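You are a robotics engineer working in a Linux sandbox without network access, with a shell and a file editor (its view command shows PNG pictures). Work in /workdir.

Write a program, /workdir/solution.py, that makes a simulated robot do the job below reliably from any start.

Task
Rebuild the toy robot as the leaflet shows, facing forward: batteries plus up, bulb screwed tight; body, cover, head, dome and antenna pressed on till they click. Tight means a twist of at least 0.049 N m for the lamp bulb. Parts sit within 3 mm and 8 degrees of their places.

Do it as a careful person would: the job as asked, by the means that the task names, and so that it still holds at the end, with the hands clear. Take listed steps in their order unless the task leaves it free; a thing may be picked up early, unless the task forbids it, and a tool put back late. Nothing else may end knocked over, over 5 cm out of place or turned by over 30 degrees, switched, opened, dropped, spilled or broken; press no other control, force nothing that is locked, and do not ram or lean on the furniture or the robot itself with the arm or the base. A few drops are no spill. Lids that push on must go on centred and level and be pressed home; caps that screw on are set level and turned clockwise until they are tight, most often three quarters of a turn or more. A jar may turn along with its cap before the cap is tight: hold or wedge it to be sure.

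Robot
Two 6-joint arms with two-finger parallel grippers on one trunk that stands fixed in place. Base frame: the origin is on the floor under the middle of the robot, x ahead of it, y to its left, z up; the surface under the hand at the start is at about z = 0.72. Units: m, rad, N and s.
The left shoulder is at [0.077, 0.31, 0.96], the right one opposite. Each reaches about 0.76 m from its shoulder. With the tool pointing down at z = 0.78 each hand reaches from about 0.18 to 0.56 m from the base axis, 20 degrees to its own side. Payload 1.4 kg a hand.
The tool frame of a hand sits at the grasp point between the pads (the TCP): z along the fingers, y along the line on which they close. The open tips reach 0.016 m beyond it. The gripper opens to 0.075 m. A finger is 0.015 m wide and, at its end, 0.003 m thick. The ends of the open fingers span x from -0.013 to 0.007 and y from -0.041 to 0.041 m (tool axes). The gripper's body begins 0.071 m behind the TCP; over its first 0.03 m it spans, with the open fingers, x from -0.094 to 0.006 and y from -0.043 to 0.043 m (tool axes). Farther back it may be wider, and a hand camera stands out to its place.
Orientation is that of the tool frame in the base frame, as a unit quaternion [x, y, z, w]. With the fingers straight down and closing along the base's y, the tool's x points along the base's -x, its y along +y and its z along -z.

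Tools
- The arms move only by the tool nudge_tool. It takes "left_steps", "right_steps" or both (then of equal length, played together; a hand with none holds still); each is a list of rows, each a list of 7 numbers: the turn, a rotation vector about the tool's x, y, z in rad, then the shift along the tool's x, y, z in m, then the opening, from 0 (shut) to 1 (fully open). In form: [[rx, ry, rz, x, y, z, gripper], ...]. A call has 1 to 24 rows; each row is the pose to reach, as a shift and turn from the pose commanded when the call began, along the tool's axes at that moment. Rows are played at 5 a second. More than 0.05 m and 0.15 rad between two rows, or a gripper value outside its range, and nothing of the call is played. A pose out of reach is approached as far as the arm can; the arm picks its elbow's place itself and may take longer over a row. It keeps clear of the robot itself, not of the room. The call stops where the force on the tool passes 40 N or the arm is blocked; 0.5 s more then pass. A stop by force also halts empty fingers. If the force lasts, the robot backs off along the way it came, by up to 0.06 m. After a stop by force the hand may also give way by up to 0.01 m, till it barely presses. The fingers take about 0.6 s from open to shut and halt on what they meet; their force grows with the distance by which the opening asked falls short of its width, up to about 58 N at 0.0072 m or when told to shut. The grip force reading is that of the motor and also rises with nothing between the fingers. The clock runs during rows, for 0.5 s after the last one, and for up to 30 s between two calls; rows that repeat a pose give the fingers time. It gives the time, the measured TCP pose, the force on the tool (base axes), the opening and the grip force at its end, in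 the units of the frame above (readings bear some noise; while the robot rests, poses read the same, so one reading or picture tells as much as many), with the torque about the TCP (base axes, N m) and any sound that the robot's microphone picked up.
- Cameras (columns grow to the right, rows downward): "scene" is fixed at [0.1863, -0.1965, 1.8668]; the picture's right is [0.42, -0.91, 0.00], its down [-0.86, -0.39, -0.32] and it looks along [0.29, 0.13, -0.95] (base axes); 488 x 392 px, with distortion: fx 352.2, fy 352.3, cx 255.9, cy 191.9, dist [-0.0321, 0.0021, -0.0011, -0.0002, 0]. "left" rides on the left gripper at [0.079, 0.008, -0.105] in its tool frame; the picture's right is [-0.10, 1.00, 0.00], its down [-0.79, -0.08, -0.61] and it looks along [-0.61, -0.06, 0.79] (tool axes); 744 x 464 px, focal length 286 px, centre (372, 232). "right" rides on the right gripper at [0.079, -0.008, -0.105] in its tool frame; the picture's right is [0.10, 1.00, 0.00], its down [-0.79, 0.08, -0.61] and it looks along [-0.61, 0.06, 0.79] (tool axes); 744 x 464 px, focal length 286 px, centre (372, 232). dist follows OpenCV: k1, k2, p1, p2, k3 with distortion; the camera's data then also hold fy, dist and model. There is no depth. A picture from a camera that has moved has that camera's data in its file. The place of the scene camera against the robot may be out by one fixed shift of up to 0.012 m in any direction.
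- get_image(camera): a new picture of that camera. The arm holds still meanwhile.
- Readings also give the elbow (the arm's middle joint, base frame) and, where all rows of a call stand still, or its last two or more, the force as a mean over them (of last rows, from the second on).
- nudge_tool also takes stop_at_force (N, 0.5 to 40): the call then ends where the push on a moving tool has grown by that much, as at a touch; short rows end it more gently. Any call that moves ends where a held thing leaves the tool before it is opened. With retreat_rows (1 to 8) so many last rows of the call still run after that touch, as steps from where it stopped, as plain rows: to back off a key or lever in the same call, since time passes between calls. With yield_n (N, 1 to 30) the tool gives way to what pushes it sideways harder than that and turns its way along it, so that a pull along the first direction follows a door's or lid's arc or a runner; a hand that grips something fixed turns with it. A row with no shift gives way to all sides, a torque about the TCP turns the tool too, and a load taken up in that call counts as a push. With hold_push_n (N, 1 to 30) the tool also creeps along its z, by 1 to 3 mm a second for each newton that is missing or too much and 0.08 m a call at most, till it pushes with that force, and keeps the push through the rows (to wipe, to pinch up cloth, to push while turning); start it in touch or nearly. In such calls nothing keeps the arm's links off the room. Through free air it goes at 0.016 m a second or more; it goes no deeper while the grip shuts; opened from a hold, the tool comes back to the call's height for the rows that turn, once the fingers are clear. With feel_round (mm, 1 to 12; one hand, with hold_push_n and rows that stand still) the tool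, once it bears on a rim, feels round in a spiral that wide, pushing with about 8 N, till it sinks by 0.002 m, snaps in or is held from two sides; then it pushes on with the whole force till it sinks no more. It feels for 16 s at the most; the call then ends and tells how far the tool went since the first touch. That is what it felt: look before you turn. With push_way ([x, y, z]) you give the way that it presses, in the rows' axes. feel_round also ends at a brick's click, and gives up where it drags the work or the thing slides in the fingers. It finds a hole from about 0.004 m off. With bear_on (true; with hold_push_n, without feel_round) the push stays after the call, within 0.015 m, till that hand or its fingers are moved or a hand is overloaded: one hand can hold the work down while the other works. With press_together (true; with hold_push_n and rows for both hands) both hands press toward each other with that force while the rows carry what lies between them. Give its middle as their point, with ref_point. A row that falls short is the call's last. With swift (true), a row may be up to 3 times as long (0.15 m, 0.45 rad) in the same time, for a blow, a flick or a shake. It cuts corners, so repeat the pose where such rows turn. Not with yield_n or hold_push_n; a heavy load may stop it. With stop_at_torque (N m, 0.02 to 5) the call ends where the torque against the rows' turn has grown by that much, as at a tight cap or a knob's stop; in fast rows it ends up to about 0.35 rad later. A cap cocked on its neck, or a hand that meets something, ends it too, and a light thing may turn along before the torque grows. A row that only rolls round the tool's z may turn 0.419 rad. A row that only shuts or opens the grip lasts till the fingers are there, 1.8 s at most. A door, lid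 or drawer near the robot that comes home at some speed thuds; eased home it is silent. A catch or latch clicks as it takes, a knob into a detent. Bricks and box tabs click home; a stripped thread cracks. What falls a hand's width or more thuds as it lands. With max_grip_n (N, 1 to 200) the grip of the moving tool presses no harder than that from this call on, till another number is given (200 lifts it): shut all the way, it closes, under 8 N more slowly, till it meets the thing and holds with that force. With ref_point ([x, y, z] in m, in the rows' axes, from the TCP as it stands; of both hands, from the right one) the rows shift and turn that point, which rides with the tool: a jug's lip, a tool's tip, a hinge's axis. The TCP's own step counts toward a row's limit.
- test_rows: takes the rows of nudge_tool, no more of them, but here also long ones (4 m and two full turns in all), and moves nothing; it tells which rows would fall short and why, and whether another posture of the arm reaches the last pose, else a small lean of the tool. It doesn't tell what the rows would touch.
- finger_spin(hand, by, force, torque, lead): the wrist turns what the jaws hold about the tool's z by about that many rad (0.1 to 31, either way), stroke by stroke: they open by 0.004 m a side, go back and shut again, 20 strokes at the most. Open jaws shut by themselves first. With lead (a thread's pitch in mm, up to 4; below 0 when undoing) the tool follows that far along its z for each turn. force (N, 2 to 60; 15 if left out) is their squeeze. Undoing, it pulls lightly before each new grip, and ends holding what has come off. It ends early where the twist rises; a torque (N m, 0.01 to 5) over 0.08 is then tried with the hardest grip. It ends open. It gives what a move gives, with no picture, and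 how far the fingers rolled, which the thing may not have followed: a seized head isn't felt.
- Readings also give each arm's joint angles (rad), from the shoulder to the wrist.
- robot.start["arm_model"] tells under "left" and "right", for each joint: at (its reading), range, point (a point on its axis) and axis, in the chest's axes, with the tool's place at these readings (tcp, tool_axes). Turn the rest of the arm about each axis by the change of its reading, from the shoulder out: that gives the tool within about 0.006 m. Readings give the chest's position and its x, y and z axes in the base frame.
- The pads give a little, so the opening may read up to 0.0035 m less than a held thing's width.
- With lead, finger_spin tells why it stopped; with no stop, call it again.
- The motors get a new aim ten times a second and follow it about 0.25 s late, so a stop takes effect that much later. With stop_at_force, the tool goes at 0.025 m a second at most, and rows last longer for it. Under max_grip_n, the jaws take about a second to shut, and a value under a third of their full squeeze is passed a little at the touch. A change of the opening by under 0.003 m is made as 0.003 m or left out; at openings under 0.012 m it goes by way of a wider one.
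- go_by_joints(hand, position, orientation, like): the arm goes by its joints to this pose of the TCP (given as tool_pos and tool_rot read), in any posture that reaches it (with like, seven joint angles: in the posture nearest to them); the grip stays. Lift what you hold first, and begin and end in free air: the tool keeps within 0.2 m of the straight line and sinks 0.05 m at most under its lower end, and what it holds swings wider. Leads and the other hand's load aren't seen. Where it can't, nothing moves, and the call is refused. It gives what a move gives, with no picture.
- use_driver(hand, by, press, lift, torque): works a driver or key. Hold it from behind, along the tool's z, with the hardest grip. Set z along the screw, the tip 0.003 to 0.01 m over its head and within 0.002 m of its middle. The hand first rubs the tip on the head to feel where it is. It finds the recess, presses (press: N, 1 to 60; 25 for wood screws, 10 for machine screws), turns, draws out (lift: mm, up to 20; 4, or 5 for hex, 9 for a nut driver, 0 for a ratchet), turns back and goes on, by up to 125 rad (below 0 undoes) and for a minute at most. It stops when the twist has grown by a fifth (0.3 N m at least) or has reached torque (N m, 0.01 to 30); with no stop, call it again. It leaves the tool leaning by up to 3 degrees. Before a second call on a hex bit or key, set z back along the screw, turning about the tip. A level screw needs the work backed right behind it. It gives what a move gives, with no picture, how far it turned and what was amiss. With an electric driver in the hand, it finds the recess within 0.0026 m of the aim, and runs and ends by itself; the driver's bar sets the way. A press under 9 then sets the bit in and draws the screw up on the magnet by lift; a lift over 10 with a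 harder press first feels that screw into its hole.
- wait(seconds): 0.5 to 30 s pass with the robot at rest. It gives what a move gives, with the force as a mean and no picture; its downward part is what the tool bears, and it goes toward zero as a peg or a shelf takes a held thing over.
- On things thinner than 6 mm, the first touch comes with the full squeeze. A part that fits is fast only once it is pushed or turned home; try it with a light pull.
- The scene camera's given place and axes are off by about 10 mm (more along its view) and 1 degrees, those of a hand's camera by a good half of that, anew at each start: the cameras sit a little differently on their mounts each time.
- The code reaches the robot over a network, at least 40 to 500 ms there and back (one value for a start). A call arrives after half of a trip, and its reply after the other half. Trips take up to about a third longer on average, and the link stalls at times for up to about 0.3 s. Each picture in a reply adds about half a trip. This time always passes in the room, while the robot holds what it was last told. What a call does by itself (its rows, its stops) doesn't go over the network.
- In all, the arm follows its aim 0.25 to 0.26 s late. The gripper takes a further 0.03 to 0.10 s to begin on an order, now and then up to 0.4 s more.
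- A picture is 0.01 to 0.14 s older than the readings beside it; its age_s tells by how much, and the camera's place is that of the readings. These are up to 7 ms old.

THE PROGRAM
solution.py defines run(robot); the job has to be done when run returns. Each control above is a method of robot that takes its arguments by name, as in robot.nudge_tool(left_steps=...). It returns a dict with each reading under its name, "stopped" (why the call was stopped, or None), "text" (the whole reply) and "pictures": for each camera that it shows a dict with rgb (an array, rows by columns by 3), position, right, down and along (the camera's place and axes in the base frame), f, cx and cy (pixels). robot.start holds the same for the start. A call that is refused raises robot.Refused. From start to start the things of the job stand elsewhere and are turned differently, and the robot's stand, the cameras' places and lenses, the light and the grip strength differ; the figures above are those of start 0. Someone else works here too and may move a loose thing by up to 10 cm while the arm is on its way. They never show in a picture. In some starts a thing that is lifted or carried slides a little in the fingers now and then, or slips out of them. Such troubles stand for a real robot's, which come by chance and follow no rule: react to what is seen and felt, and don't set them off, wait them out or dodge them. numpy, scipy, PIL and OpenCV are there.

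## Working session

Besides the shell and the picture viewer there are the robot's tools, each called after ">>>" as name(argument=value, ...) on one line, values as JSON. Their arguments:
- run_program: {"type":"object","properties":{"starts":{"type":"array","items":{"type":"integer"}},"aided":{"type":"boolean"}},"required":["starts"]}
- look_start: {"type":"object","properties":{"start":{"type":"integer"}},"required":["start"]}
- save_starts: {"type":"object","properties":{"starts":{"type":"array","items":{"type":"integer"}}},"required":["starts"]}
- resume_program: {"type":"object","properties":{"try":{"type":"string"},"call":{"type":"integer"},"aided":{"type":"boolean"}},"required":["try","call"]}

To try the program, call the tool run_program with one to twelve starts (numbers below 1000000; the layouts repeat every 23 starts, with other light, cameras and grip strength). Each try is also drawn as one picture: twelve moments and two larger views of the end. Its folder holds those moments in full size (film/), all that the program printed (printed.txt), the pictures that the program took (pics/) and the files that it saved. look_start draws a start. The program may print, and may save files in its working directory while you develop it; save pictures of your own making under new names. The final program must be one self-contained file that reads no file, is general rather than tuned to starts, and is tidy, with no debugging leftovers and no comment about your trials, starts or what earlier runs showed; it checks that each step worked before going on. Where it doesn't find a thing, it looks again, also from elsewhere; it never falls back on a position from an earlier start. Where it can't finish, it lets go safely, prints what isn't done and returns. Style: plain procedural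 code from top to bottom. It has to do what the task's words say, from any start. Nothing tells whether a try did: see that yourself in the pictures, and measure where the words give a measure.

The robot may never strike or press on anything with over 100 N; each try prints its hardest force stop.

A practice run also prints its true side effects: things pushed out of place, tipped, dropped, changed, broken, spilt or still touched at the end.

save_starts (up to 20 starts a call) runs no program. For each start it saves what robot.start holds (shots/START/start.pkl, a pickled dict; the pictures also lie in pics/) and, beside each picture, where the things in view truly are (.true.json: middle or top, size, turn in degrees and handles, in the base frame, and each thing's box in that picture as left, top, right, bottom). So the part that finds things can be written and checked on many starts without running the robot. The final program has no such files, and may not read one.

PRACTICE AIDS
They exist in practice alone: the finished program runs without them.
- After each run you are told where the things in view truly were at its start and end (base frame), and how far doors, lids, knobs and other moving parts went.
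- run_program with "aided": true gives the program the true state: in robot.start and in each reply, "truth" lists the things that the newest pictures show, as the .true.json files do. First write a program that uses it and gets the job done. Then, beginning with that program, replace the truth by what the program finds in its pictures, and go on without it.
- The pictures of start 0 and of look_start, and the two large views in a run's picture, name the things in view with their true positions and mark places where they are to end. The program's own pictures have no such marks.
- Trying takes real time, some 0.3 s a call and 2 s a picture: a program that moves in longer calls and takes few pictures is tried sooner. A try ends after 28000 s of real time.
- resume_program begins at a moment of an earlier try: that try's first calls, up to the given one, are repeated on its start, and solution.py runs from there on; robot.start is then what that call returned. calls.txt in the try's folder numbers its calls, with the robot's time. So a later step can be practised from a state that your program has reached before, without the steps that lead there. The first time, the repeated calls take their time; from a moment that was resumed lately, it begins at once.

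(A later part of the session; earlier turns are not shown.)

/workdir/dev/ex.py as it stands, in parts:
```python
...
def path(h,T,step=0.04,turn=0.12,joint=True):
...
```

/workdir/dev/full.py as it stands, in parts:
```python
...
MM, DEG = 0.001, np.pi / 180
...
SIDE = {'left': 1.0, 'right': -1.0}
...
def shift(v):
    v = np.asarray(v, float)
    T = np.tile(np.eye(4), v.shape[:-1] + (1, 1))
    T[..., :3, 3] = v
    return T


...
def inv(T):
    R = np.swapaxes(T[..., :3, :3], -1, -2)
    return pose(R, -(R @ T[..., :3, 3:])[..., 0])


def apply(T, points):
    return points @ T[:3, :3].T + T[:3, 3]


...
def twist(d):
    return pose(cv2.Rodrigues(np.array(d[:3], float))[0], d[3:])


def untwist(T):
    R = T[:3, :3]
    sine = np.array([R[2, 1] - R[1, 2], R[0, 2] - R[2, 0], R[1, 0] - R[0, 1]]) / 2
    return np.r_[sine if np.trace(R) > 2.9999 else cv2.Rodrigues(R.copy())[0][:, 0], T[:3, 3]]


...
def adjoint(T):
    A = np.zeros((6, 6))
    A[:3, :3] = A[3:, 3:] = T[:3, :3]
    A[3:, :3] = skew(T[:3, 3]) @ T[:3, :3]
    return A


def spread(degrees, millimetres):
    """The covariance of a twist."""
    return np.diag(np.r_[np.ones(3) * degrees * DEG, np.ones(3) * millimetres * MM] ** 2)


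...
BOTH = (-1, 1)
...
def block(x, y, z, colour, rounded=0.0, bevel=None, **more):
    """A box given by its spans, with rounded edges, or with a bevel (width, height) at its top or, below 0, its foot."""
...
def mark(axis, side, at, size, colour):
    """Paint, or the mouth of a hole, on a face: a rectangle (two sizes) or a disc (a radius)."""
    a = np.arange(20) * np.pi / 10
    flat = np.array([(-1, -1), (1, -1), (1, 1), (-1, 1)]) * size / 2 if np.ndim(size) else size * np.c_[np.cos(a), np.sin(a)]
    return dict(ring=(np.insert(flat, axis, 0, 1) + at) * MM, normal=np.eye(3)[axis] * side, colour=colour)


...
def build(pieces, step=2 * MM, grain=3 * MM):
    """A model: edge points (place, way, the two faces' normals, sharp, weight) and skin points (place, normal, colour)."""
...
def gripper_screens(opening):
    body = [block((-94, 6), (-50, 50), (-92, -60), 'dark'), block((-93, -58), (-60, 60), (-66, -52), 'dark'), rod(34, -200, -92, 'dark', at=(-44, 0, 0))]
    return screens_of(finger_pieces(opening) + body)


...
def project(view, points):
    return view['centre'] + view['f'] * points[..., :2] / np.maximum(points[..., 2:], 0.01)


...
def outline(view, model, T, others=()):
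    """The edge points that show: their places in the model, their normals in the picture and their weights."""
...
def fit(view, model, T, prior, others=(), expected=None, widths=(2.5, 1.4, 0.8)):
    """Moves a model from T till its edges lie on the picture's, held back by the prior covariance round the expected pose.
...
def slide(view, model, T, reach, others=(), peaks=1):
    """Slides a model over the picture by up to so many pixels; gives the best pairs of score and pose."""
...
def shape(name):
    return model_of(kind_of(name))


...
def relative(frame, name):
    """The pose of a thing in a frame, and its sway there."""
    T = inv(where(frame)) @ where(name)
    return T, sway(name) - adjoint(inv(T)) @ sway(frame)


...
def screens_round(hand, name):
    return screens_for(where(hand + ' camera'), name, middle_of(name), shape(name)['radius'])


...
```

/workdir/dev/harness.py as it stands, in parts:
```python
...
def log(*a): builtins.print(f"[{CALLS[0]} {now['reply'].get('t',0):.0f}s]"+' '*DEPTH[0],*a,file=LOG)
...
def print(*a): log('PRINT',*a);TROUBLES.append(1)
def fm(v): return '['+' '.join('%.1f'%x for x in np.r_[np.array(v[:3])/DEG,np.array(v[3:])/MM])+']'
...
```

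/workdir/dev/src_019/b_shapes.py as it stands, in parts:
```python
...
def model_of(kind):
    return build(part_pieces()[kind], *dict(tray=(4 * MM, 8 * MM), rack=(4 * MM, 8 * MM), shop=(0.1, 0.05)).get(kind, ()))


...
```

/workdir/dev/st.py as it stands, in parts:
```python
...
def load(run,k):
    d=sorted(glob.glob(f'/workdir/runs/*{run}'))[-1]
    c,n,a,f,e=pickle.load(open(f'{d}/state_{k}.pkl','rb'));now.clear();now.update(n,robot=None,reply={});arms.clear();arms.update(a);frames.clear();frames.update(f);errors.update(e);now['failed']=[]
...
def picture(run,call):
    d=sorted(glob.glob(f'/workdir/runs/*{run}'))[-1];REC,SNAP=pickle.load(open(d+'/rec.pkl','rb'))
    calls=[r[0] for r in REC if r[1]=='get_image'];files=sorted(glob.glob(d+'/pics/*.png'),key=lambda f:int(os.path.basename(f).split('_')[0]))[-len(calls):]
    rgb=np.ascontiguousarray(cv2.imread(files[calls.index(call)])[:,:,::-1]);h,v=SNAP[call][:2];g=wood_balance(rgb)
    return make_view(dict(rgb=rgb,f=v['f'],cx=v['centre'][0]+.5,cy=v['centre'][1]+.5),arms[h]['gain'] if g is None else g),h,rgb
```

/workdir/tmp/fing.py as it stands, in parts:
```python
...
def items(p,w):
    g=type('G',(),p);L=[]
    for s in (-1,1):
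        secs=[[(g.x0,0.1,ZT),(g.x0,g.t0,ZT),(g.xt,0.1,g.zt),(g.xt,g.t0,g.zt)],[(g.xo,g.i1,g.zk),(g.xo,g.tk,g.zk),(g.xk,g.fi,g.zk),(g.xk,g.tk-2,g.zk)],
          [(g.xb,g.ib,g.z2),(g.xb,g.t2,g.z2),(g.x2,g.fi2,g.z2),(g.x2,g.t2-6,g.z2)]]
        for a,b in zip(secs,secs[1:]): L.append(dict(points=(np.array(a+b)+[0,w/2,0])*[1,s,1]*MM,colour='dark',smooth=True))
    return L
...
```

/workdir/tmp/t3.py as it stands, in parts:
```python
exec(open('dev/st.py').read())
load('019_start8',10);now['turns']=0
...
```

```bash
cd /workdir; export OMP_NUM_THREADS=1 OPENBLAS_NUM_THREADS=1; sed -n 50,64p src/c_vision.py; for s in 0 1 2 3 4 5 6 9 11 17 20 21; do python - <<E
import json,glob
for c in ('left','right'):
    f=sorted(glob.glob('runs/022_start$s/pics/*'+c+'*.json'))[0];j=json.load(open(f));print($s,c,{k:v for k,v in j.items() if k in('f','fy','cx','cy','dist','model')},end=' ')
print()
E
done; python dev/see.py 022_start1 375
```

```text
def make_view(picture, gain):
    soft = cv2.GaussianBlur(picture['rgb'].astype(np.float32) * np.float32(gain), (0, 0), 0.6)
    level = np.sqrt(cv2.GaussianBlur(soft, (0, 0), 2.0) / 110 + 0.12)
    gx, gy = (cv2.Scharr(soft, -1, *order, scale=1 / 32) / level for order in ((1, 0), (0, 1)))
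    grain = max(1.6, 2.2 * float(np.percentile(np.linalg.norm(gx[::3, ::3], axis=2), 35)))
    return dict(gx=gx, gy=gy, grain=grain, colours=colour_maps(soft), f=picture['f'],
                centre=np.array([picture['cx'], picture['cy']]) - 0.5, size=np.array(soft.shape[1::-1]))


def project(view, points):
    return view['centre'] + view['f'] * points[..., :2] / np.maximum(points[..., 2:], 0.01)


0 left {'f': 286.3, 'cx': 372.0, 'cy': 232.0} 0 right {'f': 286.3, 'cx': 372.0, 'cy': 232.0} 
1 left {'f': 286.3, 'cx': 372.0, 'cy': 232.0} 1 right {'f': 286.3, 'cx': 372.0, 'cy': 232.0} 
2 left {'f': 286.3, 'cx': 372.0, 'cy': 232.0} 2 right {'f': 286.3, 'cx': 372.0, 'cy': 232.0} 
3 left {'f': 286.3, 'cx': 372.0, 'cy': 232.0} 3 right {'f': 286.3, 'cx': 372.0, 'cy': 232.0} 
4 left {'f': 286.3, 'cx': 372.0, 'cy': 232.0} 4 right {'f': 286.3, 'cx': 372.0, 'cy': 232.0} 
5 left {'f': 286.3, 'cx': 372.0, 'cy': 232.0} 5 right {'f': 286.3, 'cx': 372.0, 'cy': 232.0} 
6 left {'f': 286.3, 'cx': 372.0, 'cy': 232.0} 6 right {'f': 286.3, 'cx': 372.0, 'cy': 232.0} 
9 left {'f': 286.3, 'cx': 372.0, 'cy': 232.0} 9 right {'f': 286.3, 'cx': 372.0, 'cy': 232.0} 
11 left {'f': 286.3, 'cx': 372.0, 'cy': 232.0} 11 right {'f': 286.3, 'cx': 372.0, 'cy': 232.0} 
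17 left {'f': 286.3, 'cx': 372.0, 'cy': 232.0} 17 right {'f': 286.3, 'cx': 372.0, 'cy': 232.0} 
20 left {'f': 286.3, 'cx': 372.0, 'cy': 232.0} 20 right {'f': 286.3, 'cx': 372.0, 'cy': 232.0} 
21 left {'f': 286.3, 'cx': 372.0, 'cy': 232.0} 21 right {'f': 286.3, 'cx': 372.0, 'cy': 232.0} 
```

View /workdir/tmp/m.png

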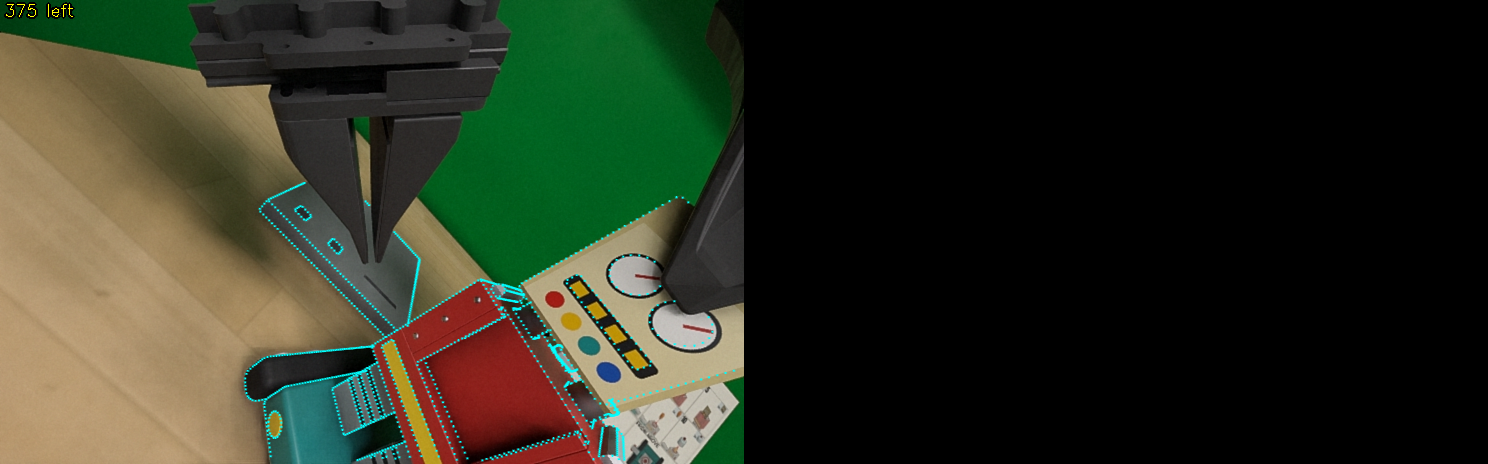

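```bash
cd /workdir; export OMP_NUM_THREADS=1 OPENBLAS_NUM_THREADS=1; grep -n "panel" src/b_shapes.py | cut -c1-250; cat > tmp/x.py <<'E'
_tp=try_poses
def try_poses(n,views,poses):
    h='left';v=views[h];T,J=relative(h+' camera',n);o=screens_round(h,n);c=shift(shape(n)['middle']);res=[]
    rng=np.random.default_rng(0)
    for i in range(60):
        T0=T@c@twist(rng.normal(size=6)*np.r_[[2*DEG]*3,[3*MM]*3])@inv(c)
        for s,T1 in slide(v,shape(n),T0,20,o,1):
            f=fit(v,shape(n),T1,adjoint(c)@spread(3,3)@adjoint(inv(c)),o,None,(4,2.5,1.4,.8,.8));res.append(f)
    res.sort(key=lambda f:-f['edges'])
    for f in res[:40:3]: log('   fit','%.2f %.2f %d'%(f['edges'],f['score'],f['shown']),fm(untwist(inv(T@c)@f['pose']@c)))
    rgb=LASTPIC[h].copy();big=cv2.resize(rgb,None,fx=4,fy=4,interpolation=cv2.INTER_CUBIC)
    for TT,col in ((T,(255,0,255)),(res[0]['pose'],(0,255,255))):
        for p in project(v,apply(TT,outline(v,shape(n),TT,o)[0])): cv2.circle(big,tuple(np.int32((p+.5)*4)),2,col,-1)
    cv2.imwrite('/workdir/tmp/m.png',big[700:1800,1950:,::-1])
    _tp(n,views,poses)
E
EXTRA=tmp/x.py python dev/replay.py 022_start1 6 376 | grep ' fit' | cut -c1-200
```

```text
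57:    panel = [block((-24.4, 24.4), (-2, 2), (0, 61), 'cream', bevel=(1.2, -1.7)), mark(1, -1, (0, -2, 19.8), (34.6, 5.6), 'any')]
69:        panel += [mark(1, -1, (s * 8.9, -2, 36.2), 7, 'grey')]
76:        base=base, leg=leg, body=body, cover=cover, head=head, panel=panel, arm=arm,
[376 742s]     fit 0.67 0.73 151 [7.9 0.1 5.7 -3.8 0.8 -4.8]
[376 742s]     fit 0.66 0.73 152 [-1.8 -1.1 0.6 -3.0 -4.0 -5.4]
[376 742s]     fit 0.66 0.71 157 [-0.1 -0.9 2.8 -2.9 -4.7 -5.2]
[376 742s]     fit 0.66 0.72 155 [-1.3 -1.1 1.6 -2.9 -4.2 -5.3]
[376 742s]     fit 0.65 0.71 156 [0.0 -0.9 2.0 -2.9 -4.7 -5.2]
[376 742s]     fit 0.65 0.71 156 [-0.0 -0.9 2.3 -2.9 -4.7 -5.2]
[376 742s]     fit 0.65 0.71 156 [-0.2 -0.9 1.9 -2.9 -4.7 -5.2]
[376 742s]     fit 0.65 0.71 156 [-0.2 -0.9 2.8 -2.9 -4.7 -5.2]
[376 742s]     fit 0.65 0.71 157 [0.1 -0.9 2.2 -2.9 -4.7 -5.2]
[376 742s]     fit 0.65 0.71 157 [0.2 -0.9 1.5 -2.9 -4.7 -5.2]
[376 742s]     fit 0.64 0.71 155 [-0.8 -1.0 -1.0 -3.0 -4.4 -5.3]
[376 742s]     fit 0.56 0.66 158 [10.4 -2.0 -4.3 -2.6 -1.8 -4.7]
[376 742s]     fit 0.56 0.63 163 [10.7 -1.8 -3.5 -2.6 -2.2 -4.7]
[376 742s]     fit 0.50 0.60 147 [-0.2 -1.0 -1.7 -4.2 1.0 -2.1]
```

View /workdir/tmp/m.png

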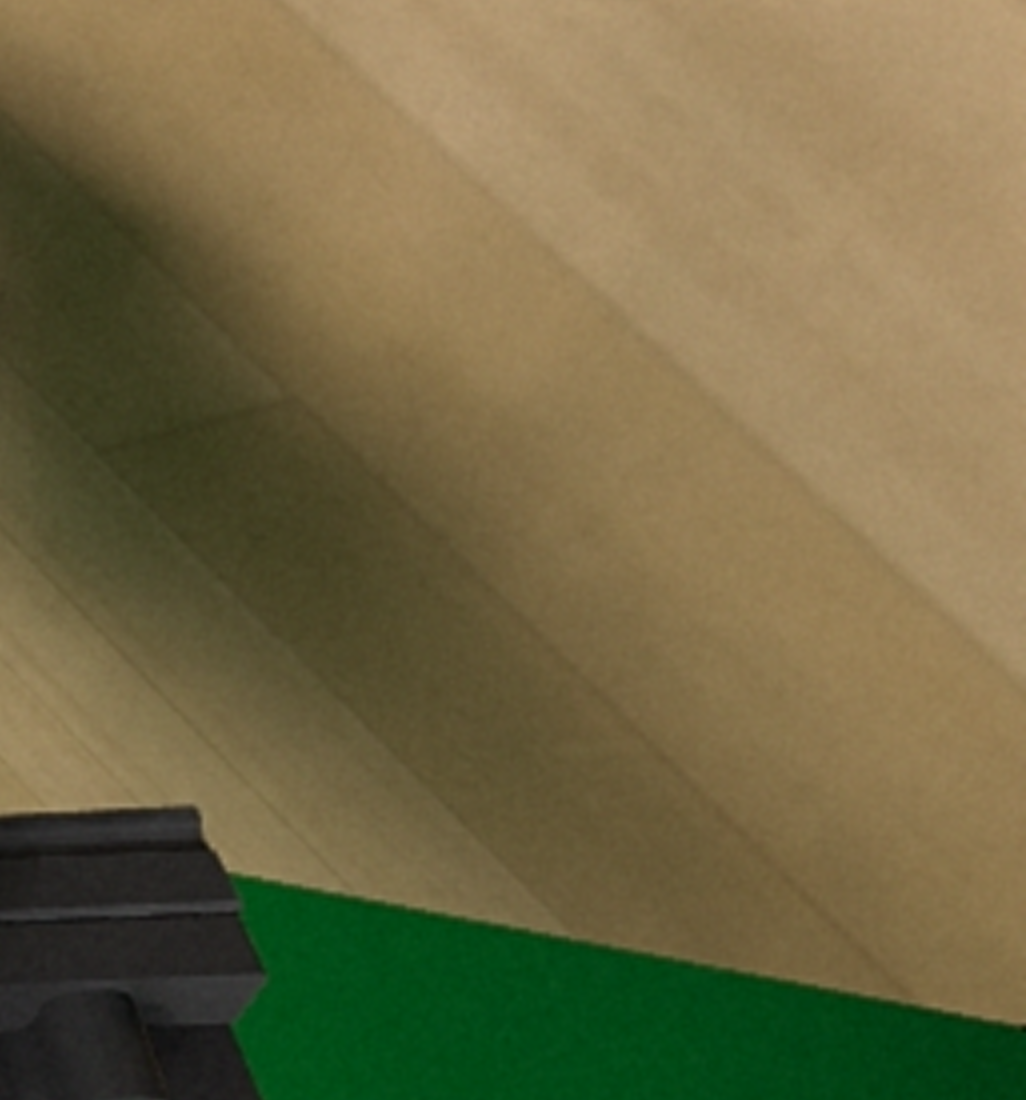

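```bash
cd /workdir; export OMP_NUM_THREADS=1 OPENBLAS_NUM_THREADS=1; sed -i 's/big\[700:1800,1950:,::-1\]/big[50:1150,:1050,::-1]/; s/res\[0\]\[.pose.\]/res[6]["pose"]/' tmp/x.py; EXTRA=tmp/x.py python dev/replay.py 022_start1 6 376 >/dev/null
```

```text
(no output)
```

View /workdir/tmp/m.png

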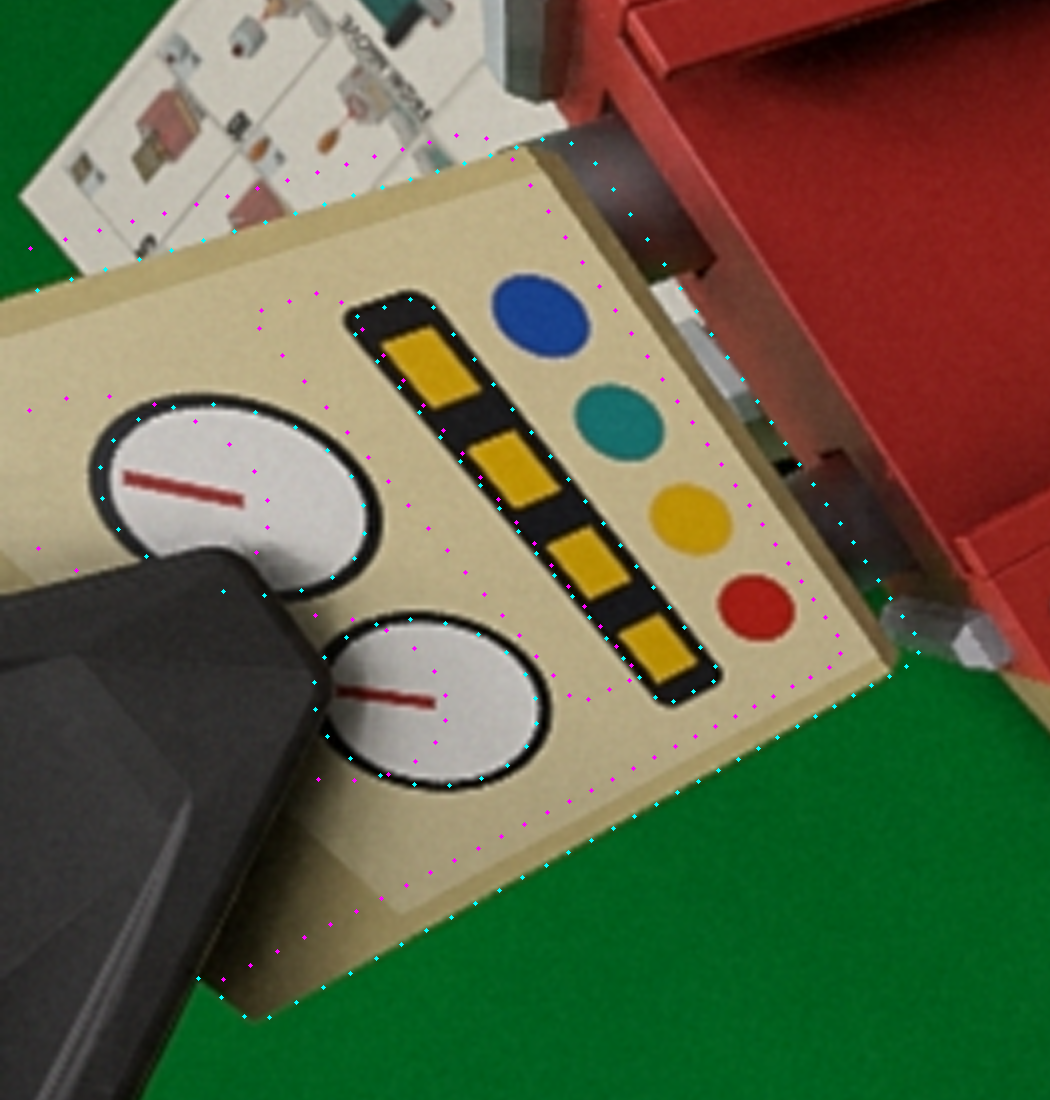

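```bash
cd /workdir; export OMP_NUM_THREADS=1 OPENBLAS_NUM_THREADS=1; sed -n 8,80p src/b_shapes.py | cut -c1-200; for s in 0 1 2 3 4 5 6 9 11 17 20 21; do echo -n "$s: "; sed -n '/STEP 6 /,/STEP 7 /p' runs/022_start$s/log.txt | grep ' look:.*|' | head -3 | sed -e 's/\] .*look: / /' -e 's/ [a-z]*\( [12]\)\?=[0-9.]*/&/g' | awk '{printf "%s ",$1; for(i=1;i<=NF;i++) if($i~/^panel/||$i=="l"||$i=="r") printf "%s ",$i; printf "; "}'; echo; done
```

```text
def solid(points, colour, **more):
    return dict(points=np.array(points, float) * MM, colour=colour, **more)


def block(x, y, z, colour, rounded=0.0, bevel=None, **more):
    """A box given by its spans, with rounded edges, or with a bevel (width, height) at its top or, below 0, its foot."""
    low, high = np.sort([x, y, z], 1).T.astype(float)
    signs = np.array(list(itertools.product(BOTH, repeat=3)))
    points = (low + high) / 2 + signs * ((high - low) / 2 - rounded)
    if rounded:
        ways = unit(np.array([w for w in itertools.product((0, 1, 2.5), repeat=3) if max(w) == 2.5]))
        points = (points[:, None] + rounded * signs[:, None] * ways).reshape(-1, 3)
    if bevel:
        end = signs[:, 2] * bevel[1] > 0
        points = np.vstack([points[~end], points[end] - [0, 0, bevel[1]], points[end] - signs[end] * [bevel[0], bevel[0], 0]])
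    return solid(points, colour, smooth=rounded > 0, **more)


def lathe(profile, colour, at=(0, 0, 0), axis=2, **more):
    """A turned piece from pairs of radius and height."""
    n = 32 if max(r for r, _ in profile) > 10 else 20
    a = np.arange(n) * 2 * np.pi / n
    ring = np.c_[np.cos(a), np.sin(a)] * (1 + 3.3 / n ** 2)
    points = np.vstack([np.c_[r * ring, np.full(n, h)] for r, h in profile])
    return solid(np.roll(points, axis + 1, 1) + at, colour, round=axis == 2, **more)


def rod(radius, low, high, colour, **more):
    return lathe([(radius, low), (radius, high)], colour, **more)


def mark(axis, side, at, size, colour):
    """Paint, or the mouth of a hole, on a face: a rectangle (two sizes) or a disc (a radius)."""
    a = np.arange(20) * np.pi / 10
    flat = np.array([(-1, -1), (1, -1), (1, 1), (-1, 1)]) * size / 2 if np.ndim(size) else size * np.c_[np.cos(a), np.sin(a)]
    return dict(ring=(np.insert(flat, axis, 0, 1) + at) * MM, normal=np.eye(3)[axis] * side, colour=colour)


def part_pieces():
    """The pieces of each kind of thing. The origin is under its middle, and its front is toward -y."""
    base = [block((-39.7, 39.7), (-49.5, 49.5), (6.2, 30.2), 'teal', 3.3)]
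    leg = [block((-13, 13), (-15, 15), (0, 50), 'grey')]
    body = [block((-39, 39), (-18, 26.2), (0, 70), 'red'), block((-39, 39), (-26.4, -18), (0, 22.4), 'red'),
            mark(1, 1, (0, 26.2, 42), (30, 20), 'any') | dict(faint=True), mark(1, -1, (0, -26.9, 10.8), (72.3, 8.5), 'yellow')]
    cover = [block((-38.9, 38.9), (-26.2, 26.2), (0, 20), 'teal'), block((-6, 6), (-6, 6), (20, 30), 'steel', bevel=(1.4, 2.4))]
    cover += [mark(1, -1, (x, -26.8, 8.5), 3.7, 'yellow') for x in (-14.1, 0, 14.1)]
    head = [block((-25.1, 25.1), (-22, 22), (0, 40), 'grey'), rod(16.2, 40, 43, 'red', hollow=True), mark(2, 1, (0, 0, 43), 12.6, 'grey'),
            mark(2, 1, (0, 0, 40), (8.6, 8.6), 'any'), mark(2, -1, (0, 0, 0), (12.5, 12.5), 'any'), mark(1, -1, (0, -22, 11.1), (24.6, 7.9), 'any')]
    panel = [block((-24.4, 24.4), (-2, 2), (0, 61), 'cream', bevel=(1.2, -1.7)), mark(1, -1, (0, -2, 19.8), (34.6, 5.6), 'any')]
    for s in BOTH:
        base += [block((s * 39.8, s * 59.7), (-57.8, 57.8), (0, 26.9), 'dark', 7), block((s * 16, s * 24), (-4, 4), (30.2, 94), 'steel', bevel=(1.3, 2.1)),
                 mark(1, -1, (s * 24, -50.5, 17.8), 6.3, 'yellow')] + [mark(0, s, (s * 60, y, 13.6), 9, 'steel') for y in (-40, -13.3, 13.3, 40)]
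        leg += [mark(2, s, (0, 0, 25 + s * 25), (8.5, 8.5), 'any')]
        for z in (17, 25, 33):
            leg += [mark(1, s, (0, s * 15, z), (26, 2.7), 'stripe')] + [mark(0, s, (s * 13, y, z), (7, 2.7), 'stripe') for y in (-11.5, 11.5)]
        body += [block((s * 25.4, s * 39), (-26.4, -18), (22.4, 70), 'red'), block((s * 21.1, s * 25.4), (-26.4, -23.2), (22.4, 70), 'red'),
                 block((s * 30.1, s * 35.6), (-18.5, 18.5), (70, 75), 'grey', bevel=(1.2, 2)),
                 mark(2, 1, (s * 18, 5.3, 70), (15.3, 15.3), 'any'), mark(2, -1, (s * 20, 0, 0), (8.5, 8.5), 'any')]
        cover += [block((s * 38.9, s * 63), (-12, 12), (2.9, 20), 'teal'), mark(2, 1, (s * 51.1, 0, 20), (8.4, 8.4), 'any')]
        head += [rod(6.6, s * 25.1, s * 28, 'red', at=(0, 0, 21.7), axis=0), mark(1, -1, (s * 9.3, -22, 26.5), 6.4, 'yellow')]
        panel += [mark(1, -1, (s * 8.9, -2, 36.2), 7, 'grey')]
    arm = [block((-9, 31), (-9, 9), (64, 76), 'grey', 3.4), rod(7.5, 19, 64, 'grey', at=(22.3, 0, 0)), block((17.2, 27), (-13, 13), (0, 17.5), 'red'),
           block((-4, 4), (-4, 4), (48, 64), 'grey', bevel=(1, -1.4))]
    arm += [rod(7.8, z, z + 2.7, 'stripe', at=(22.3, 0, 0), hollow=True) for z in (29.1, 36.3, 43.6)]
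    ball = np.linspace(0.2, np.pi - 0.2, 9)
    foam = block((-100, 100), (-95, 95), (0, 16), 'grey')
    return dict(
        base=base, leg=leg, body=body, cover=cover, head=head, panel=panel, arm=arm,
        battery=[rod(7.1, 0, 34.4, 'green'), rod(7.1, 34.4, 47.8, 'steel'), rod(2.6, 47.8, 49, 'steel')],
        bulb=[rod(3.9, 0, 7.6, 'any'), lathe([(5.7, 7.6), (7.3, 12.1), (7.3, 23.8), (4, 29)], 'orange')],
        dome=[lathe([(19.8, 0), (19.8, 24.4), (15.8, 30)], 'glass', smooth=True), rod(6.8, 30, 39, 'red')]
        + [mark(2, -1, (0, 0, 0), radius, 'glass') for radius in (16.7, 19.7)],
0: [578 r panel=0.89 l panel=0.41 ; [583 r panel=0.71 l panel=0.63 ; [590 r panel=0.78 l panel=0.59 ; 
1: [376 l panel=0.67 r panel=0.33 ; [379 l panel=0.62 r panel=0.33 ; [386 l panel=0.64 r panel=0.37 ; 
2: 
3: [402 r panel=0.74 l panel=0.70 ; [408 r panel=0.71 l panel=0.68 ; [415 r panel=0.62 l panel=0.64 ; 
4: [461 l panel=0.38 r panel=0.76 ; [467 l panel=0.46 r panel=0.76 ; [474 l panel=0.52 r panel=0.72 ; 
5: 
6: [394 l panel=0.60 r panel=0.68 ; [399 l panel=0.55 r panel=0.68 ; [406 l panel=0.48 r panel=0.63 ; 
9: [412 r panel=0.80 l panel=0.66 ; [417 r panel=0.78 l panel=0.67 ; [420 r panel=0.71 l panel=0.68 ; 
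11: [538 r panel=0.74 l panel=0.70 ; [543 r panel=0.70 l panel=0.63 ; [550 r panel=0.62 l panel=0.70 ; 
17: [401 r panel=0.72 l panel=0.73 ; [405 r panel=0.68 l panel=0.72 ; [412 r panel=0.60 l panel=0.72 ; 
20: [488 r panel=0.91 l panel=0.70 ; [492 r panel=0.75 l panel=0.75 ; [499 r panel=0.72 l panel=0.75 ; 
21: [486 r panel=0.57 l panel=0.69 ; [491 r panel=0.52 l panel=0.69 ; [498 r panel=0.41 l panel=0.68 ; 
```

```bash
cd /workdir; export OMP_NUM_THREADS=1 OPENBLAS_NUM_THREADS=1; cat > tmp/a.py <<'E'
exec(open('dev/st.py').read())
tiles=[]
for run,call in (('022_start0',577),('022_start1',375),('022_start3',401),('022_start4',460),('022_start6',393),('022_start9',411),('022_start20',487),('022_start21',485)):
    REC,SNAP=pickle.load(open(f'runs/{run}/rec.pkl','rb'));W=SNAP[call][2]
    v,h,rgb=picture(run,call);T=inv(W[h+' camera'])@W['panel']
    side=-2 if apply(inv(T),np.zeros(3))[1]<0 else 2
    x,z=np.meshgrid(np.arange(-30,30,1/6),np.arange(66,-6,-1/6));p=project(v,apply(T,np.stack([x,x*0+side,z],-1)*MM)).astype(np.float32)
    im=cv2.remap(rgb,p,None,cv2.INTER_CUBIC)
    cv2.rectangle(im,(int((30-24.4)*6),30),(int((30+24.4)*6),66*6),(0,255,255),1)
    cv2.putText(im,f'{run[9:]} {side} {np.round(apply(inv(T),np.zeros(3))*1e3)}',(2,12),0,.45,(255,255,0),1);tiles.append(im)
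cv2.imwrite('tmp/m.png',np.vstack([np.hstack(tiles[:4]),np.hstack(tiles[4:])])[:,:,::-1])
E
python tmp/a.py
```

```text
(no output)
```

View /workdir/tmp/m.png

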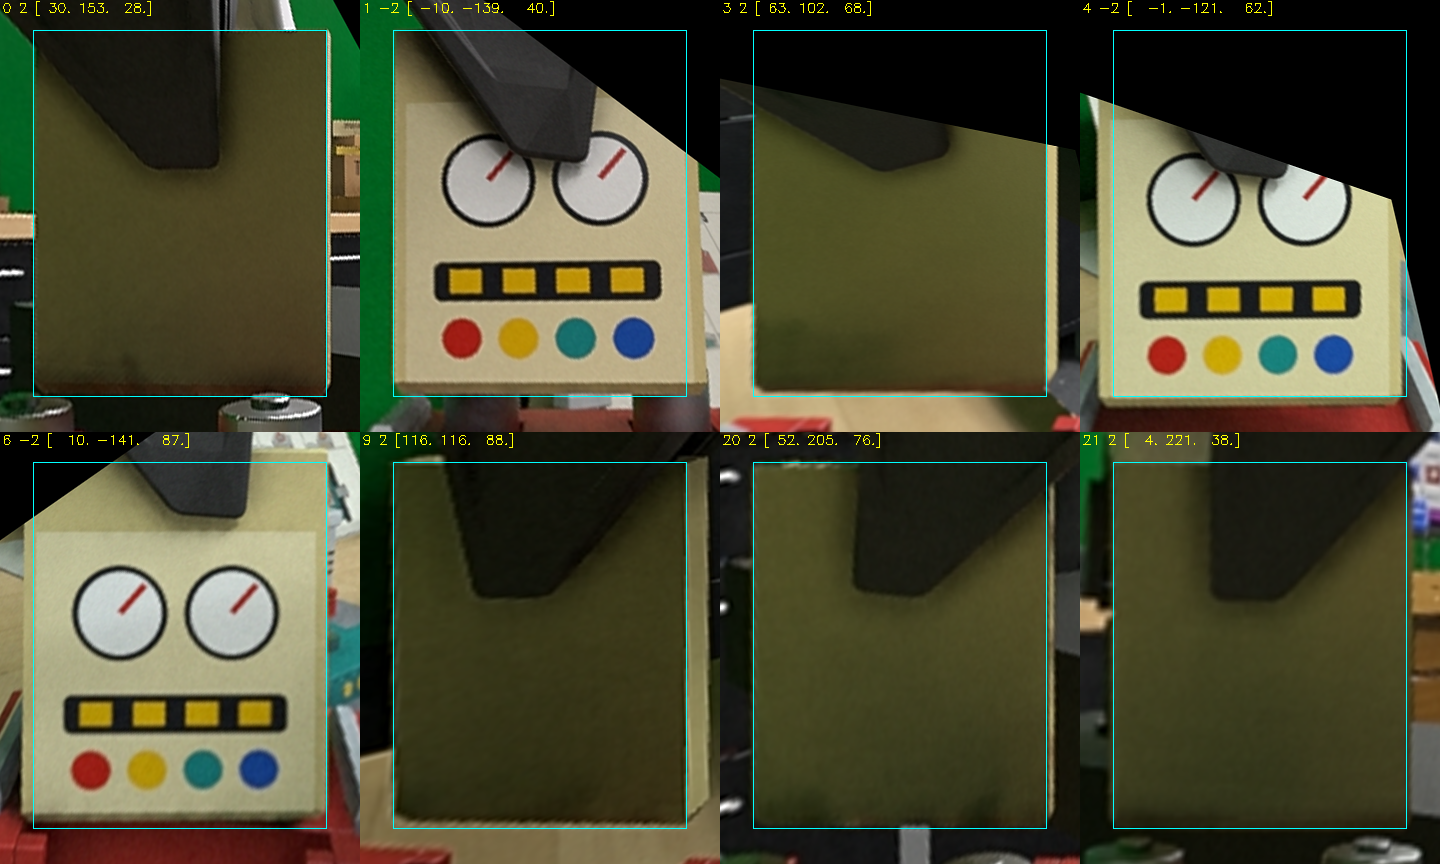

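```bash
cd /workdir; export OMP_NUM_THREADS=1 OPENBLAS_NUM_THREADS=1; sed -n 80,188p src/b_shapes.py | grep -n -A8 "def model_of"; python - <<'E'
import json,glob
j=json.load(open(glob.glob('shots/1/pics/*scene*.true.json')[0]))
for t in (j if isinstance(j,list) else j.get('things',j)):
    if 'panel' in str(t): print(t)
E
cat > tmp/a.py <<'E'
exec(open('dev/st.py').read())
for d in sorted(glob.glob('runs/019_*')+glob.glob('runs/022_*')+glob.glob('runs/018_*')):
    if not os.path.exists(d+'/rec.pkl'): continue
    REC,SNAP=pickle.load(open(d+'/rec.pkl','rb'));out=[]
    for c,(h,v,W,w,sc) in SNAP.items():
        if 'panel' in W and isinstance(sc,dict) and sc.get('panel',0)>0.3:
            T=inv(W[h+' camera'])@W['panel'];e=apply(inv(T),np.zeros(3))-[0,0,.03];n=np.linalg.norm(e)
            px=project(v,apply(T,model_of('panel')['corners']))
            if -e[1]/n>0.6 and n<0.19 and (px>0).all() and (px<v['size']).all(): out.append((c,round(sc['panel'],2),round(n,2)))
    print(d,out[:8])
E
python tmp/a.py
```

```text
95:def model_of(kind):
96-    return build(part_pieces()[kind], *dict(tray=(4 * MM, 8 * MM), rack=(4 * MM, 8 * MM), shop=(0.1, 0.05)).get(kind, ()))
97-
98-
99-@functools.cache
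100-def gripper_screens(opening):
101-    body = [block((-94, 6), (-50, 50), (-92, -60), 'dark'), block((-93, -58), (-60, 60), (-66, -52), 'dark'), rod(34, -200, -92, 'dark', at=(-44, 0, 0))]
102-    return screens_of(finger_pieces(opening) + body)
103-
{'name': 'dial panel', 'centre': [0.49, -0.012, 0.754], 'size': [0.05, 0.004, 0.061], 'yaw': -90.0, 'tilt': 0, 'foot_top_z': [0.724, 0.785], 'box': [192, 179, 207, 191]}
runs/018_start10 []
runs/019_start0 [(478, np.float64(0.7), np.float64(0.14)), (483, np.float64(0.7), np.float64(0.15)), (536, np.float64(0.67), np.float64(0.14)), (541, np.float64(0.78), np.float64(0.15)), (583, np.float64(0.75), np.float64(0.14)), (588, np.float64(0.78), np.float64(0.15)), (637, np.float64(0.77), np.float64(0.14)), (642, np.float64(0.79), np.float64(0.15))]
runs/019_start12 []
runs/019_start16 [(444, np.float64(0.75), np.float64(0.15)), (449, np.float64(0.64), np.float64(0.15)), (456, np.float64(0.6), np.float64(0.15)), (467, np.float64(0.56), np.float64(0.15))]
runs/019_start17 [(587, np.float64(0.74), np.float64(0.15)), (592, np.float64(0.64), np.float64(0.15)), (599, np.float64(0.62), np.float64(0.15)), (608, np.float64(0.63), np.float64(0.15))]
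runs/019_start20 [(624, np.float64(0.8), np.float64(0.15)), (627, np.float64(0.68), np.float64(0.15)), (634, np.float64(0.59), np.float64(0.15)), (645, np.float64(0.55), np.float64(0.15))]
runs/019_start21 [(520, np.float64(0.74), np.float64(0.15)), (526, np.float64(0.67), np.float64(0.15)), (533, np.float64(0.66), np.float64(0.15)), (543, np.float64(0.67), np.float64(0.15))]
runs/019_start22 []
runs/019_start7 [(410, np.float64(0.8), np.float64(0.15)), (413, np.float64(0.67), np.float64(0.15)), (420, np.float64(0.63), np.float64(0.15)), (429, np.float64(0.55), np.float64(0.15))]
runs/019_start8 [(647, np.float64(0.75), np.float64(0.18)), (651, np.float64(0.64), np.float64(0.19)), (658, np.float64(0.65), np.float64(0.19)), (669, np.float64(0.66), np.float64(0.19)), (690, np.float64(0.76), np.float64(0.18)), (693, np.float64(0.74), np.float64(0.18)), (698, np.float64(0.74), np.float64(0.18)), (701, np.float64(0.77), np.float64(0.18))]
runs/022_start0 [(627, np.float64(0.72), np.float64(0.15)), (633, np.float64(0.69), np.float64(0.15)), (640, np.float64(0.67), np.float64(0.15)), (644, np.float64(0.68), np.float64(0.15)), (654, np.float64(0.62), np.float64(0.15))]
runs/022_start1 [(440, np.float64(0.77), np.float64(0.16)), (444, np.float64(0.77), np.float64(0.16)), (456, np.float64(0.77), np.float64(0.17)), (459, np.float64(0.77), np.float64(0.16)), (462, np.float64(0.77), np.float64(0.16)), (480, np.float64(0.82), np.float64(0.17)), (486, np.float64(0.76), np.float64(0.16)), (489, np.float64(0.77), np.float64(0.16))]
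runs/022_start11 [(582, np.float64(0.64), np.float64(0.14)), (588, np.float64(0.62), np.float64(0.14)), (595, np.float64(0.56), np.float64(0.13)), (605, np.float64(0.54), np.float64(0.13))]
runs/022_start17 [(443, np.float64(0.61), np.float64(0.14)), (448, np.float64(0.69), np.float64(0.14)), (455, np.float64(0.61), np.float64(0.14))]
runs/022_start2 []
runs/022_start20 [(585, np.float64(0.71), np.float64(0.18)), (589, np.float64(0.71), np.float64(0.17)), (593, np.float64(0.7), np.float64(0.17)), (596, np.float64(0.72), np.float64(0.16)), (601, np.float64(0.74), np.float64(0.19))]
runs/022_start21 [(528, np.float64(0.74), np.float64(0.15)), (534, np.float64(0.67), np.float64(0.15)), (541, np.float64(0.66), np.float64(0.15)), (550, np.float64(0.67), np.float64(0.15)), (580, np.float64(0.73), np.float64(0.18)), (583, np.float64(0.72), np.float64(0.18))]
runs/022_start3 [(446, np.float64(0.76), np.float64(0.15)), (450, np.float64(0.64), np.float64(0.15)), (456, np.float64(0.62), np.float64(0.15)), (466, np.float64(0.62), np.float64(0.15))]
runs/022_start4 [(488, np.float64(0.58), np.float64(0.15)), (493, np.float64(0.66), np.float64(0.15)), (523, np.float64(0.77), np.float64(0.15)), (527, np.float64(0.65), np.float64(0.15)), (534, np.float64(0.59), np.float64(0.15)), (544, np.float64(0.65), np.float64(0.15)), (582, np.float64(0.71), np.float64(0.17)), (585, np.float64(0.72), np.float64(0.17))]
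runs/022_start5 []
runs/022_start6 [(408, np.float64(0.58), np.float64(0.17)), (413, np.float64(0.54), np.float64(0.17))]
runs/022_start9 [(462, np.float64(0.64), np.float64(0.15)), (468, np.float64(0.62), np.float64(0.15)), (477, np.float64(0.61), np.float64(0.15))]
```

```bash
cd /workdir; export OMP_NUM_THREADS=1 OPENBLAS_NUM_THREADS=1; cat > tmp/a.py <<'E'
exec(open('dev/st.py').read())
data=[]
for run,calls in (('022_start1',(375,378,440,444,459,480,486)),('022_start4',(460,466)),('022_start6',(393,398))):
    REC,SNAP=pickle.load(open(f'runs/{run}/rec.pkl','rb'))
    for call in calls:
        h,_,W,w,_=SNAP[call];v,h,rgb=picture(run,call);eye=W[h+' camera']
        o=[(gripper_screens(round(w[x]/MM)),inv(W[x])@eye,1*MM) for x in SIDE]
        data.append([v,inv(eye)@W['panel'],o])
def mk(p):
    w,bz,bw,bh,dz,dx,dr,kz,kr,kx,bev=p
    return build([block((-w,w),(-2,2),(0,61),'cream',bevel=(1.2,-bev)),mark(1,-1,(0,-2,bz),(bw,bh),'any')]+[mark(1,-1,(s*dx,-2,dz),dr,'grey') for s in BOTH]+[mark(1,-1,(s*kx,-2,kz),kr,'any') for s in (-3,-1,1,3)])
c=shift([0,0,.03]);prior=adjoint(c)@spread(3,3)@adjoint(inv(c))
p=np.array([24.7,18.7,36.3,6.0,35.1,9.1,7.0,9.6,3.25,4.55,1.7])
m=mk(p)
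for d in data:
    v,T,o=d;rng=np.random.default_rng(0)
    d[1]=max([fit(v,m,T1,prior,o,None,(4,2.5,1.4,.8,.8)) for i in range(12) for s,T1 in slide(v,m,T@c@twist(rng.normal(size=6)*np.r_[[3*DEG]*3,[3*MM]*3])@inv(c),20,o,1)],key=lambda f:f['edges'])['pose']
def score(p,keep=False):
    m=mk(p);fs=[fit(v,m,T,prior,o,None,(1.4,.8,.8)) for v,T,o in data]
    if keep:
        for d,f in zip(data,fs): d[1]=f['pose']
        print(np.round(p,2),[round(f['edges'],2) for f in fs])
    return np.mean([f['edges'] for f in fs])
for st in (.3,.2,.1,.1):
    best=score(p,True)
    for i in range(len(p)):
        for s in (1,-1):
            while True:
                q=p.copy();q[i]+=s*st*(.4 if i==9 else 1);x=score(q)
                if x<=best+3e-4: break
                p,best=q,x
score(p,True)
E
time python tmp/a.py
```

```text
[24.7  18.7  36.3   6.   35.1   9.1   7.    9.6   3.25  4.55  1.7 ] [np.float64(0.77), np.float64(0.79), np.float64(0.83), np.float64(0.78), np.float64(0.83), np.float64(0.83), np.float64(0.83), np.float64(0.82), np.float64(0.83), np.float64(0.8), np.float64(0.8)]
[25.   18.4  36.6   6.3  35.1   9.1   7.    9.3   3.25  4.55  2.  ] [np.float64(0.88), np.float64(0.89), np.float64(0.89), np.float64(0.84), np.float64(0.88), np.float64(0.88), np.float64(0.89), np.float64(0.92), np.float64(0.9), np.float64(0.87), np.float64(0.86)]
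[25.2  18.4  36.6   6.3  35.1   9.3   7.    9.1   3.05  4.63  2.  ] [np.float64(0.89), np.float64(0.9), np.float64(0.92), np.float64(0.88), np.float64(0.91), np.float64(0.9), np.float64(0.92), np.float64(0.93), np.float64(0.93), np.float64(0.9), np.float64(0.89)]
[25.3  18.3  36.8   6.2  34.9   9.3   7.    9.1   3.15  4.63  2.  ] [np.float64(0.92), np.float64(0.93), np.float64(0.94), np.float64(0.89), np.float64(0.93), np.float64(0.91), np.float64(0.94), np.float64(0.95), np.float64(0.94), np.float64(0.91), np.float64(0.91)]
[25.3  18.2  36.8   6.2  34.9   9.3   7.    9.    3.15  4.63  1.9 ] [np.float64(0.94), np.float64(0.94), np.float64(0.94), np.float64(0.89), np.float64(0.93), np.float64(0.91), np.float64(0.94), np.float64(0.95), np.float64(0.94), np.float64(0.91), np.float64(0.9)]
real	0m13.734s
user	0m13.499s
sys	0m0.244s
```

```bash
cd /workdir; export OMP_NUM_THREADS=1 OPENBLAS_NUM_THREADS=1; python - <<'E'
s=open('tmp/a.py').read()
s=s.replace("w,bz,bw,bh,dz,dx,dr,kz,kr,kx,bev=p","H,bz,bw,bh,dz,dx,dr,kz,kr,kx,bev,bw2=p;w=24.8").replace("(0,61),'cream',bevel=(1.2,-bev)","(0,H),'cream',bevel=(bw2,-bev)").replace("p=np.array([24.7,18.7,36.3,6.0,35.1,9.1,7.0,9.6,3.25,4.55,1.7])","p=np.array([60.5,17.9,36.1,6.1,34.2,9.1,6.9,8.85,3.1,4.55,1.9,1.2])")
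s+='''
tiles=[]
for (v,T,o),(run,call) in zip(data,[('022_start1',c) for c in (375,378,440,444,459,480,486)]+[('022_start4',460),('022_start4',466),('022_start6',393),('022_start6',398)]):
    if call in (375,440,480,393):
        rgb=picture(run,call)[2]
        x,z=np.meshgrid(np.arange(-30,30,1/6),np.arange(66,-6,-1/6));q=project(v,apply(T,np.stack([x,x*0-2,z],-1)*MM)).astype(np.float32)
        im=cv2.remap(rgb,q,None,cv2.INTER_CUBIC)
        for zz in (0,p[0]):
            for xx in (-24.8,24.8): cv2.circle(im,(int((30+xx)*6),int((66-zz)*6)),2,(255,0,255),-1)
        cv2.putText(im,f'{np.round(apply(inv(T),np.zeros(3))*1e3)}',(2,12),0,.45,(255,255,0),1);tiles.append(im)
cv2.imwrite('tmp/m.png',np.hstack(tiles)[:,:,::-1])
'''
open('tmp/a.py','w').write(s)
E
python tmp/a.py | tail -1 | sed 's/np.float64//g'
```

```text
[60.4  17.9  36.1   6.1  34.3   9.1   6.9   8.85  3.1   4.55  1.4   1.2 ] [(0.95), (0.95), (0.94), (0.9), (0.94), (0.93), (0.94), (0.96), (0.94), (0.93), (0.92)]
```

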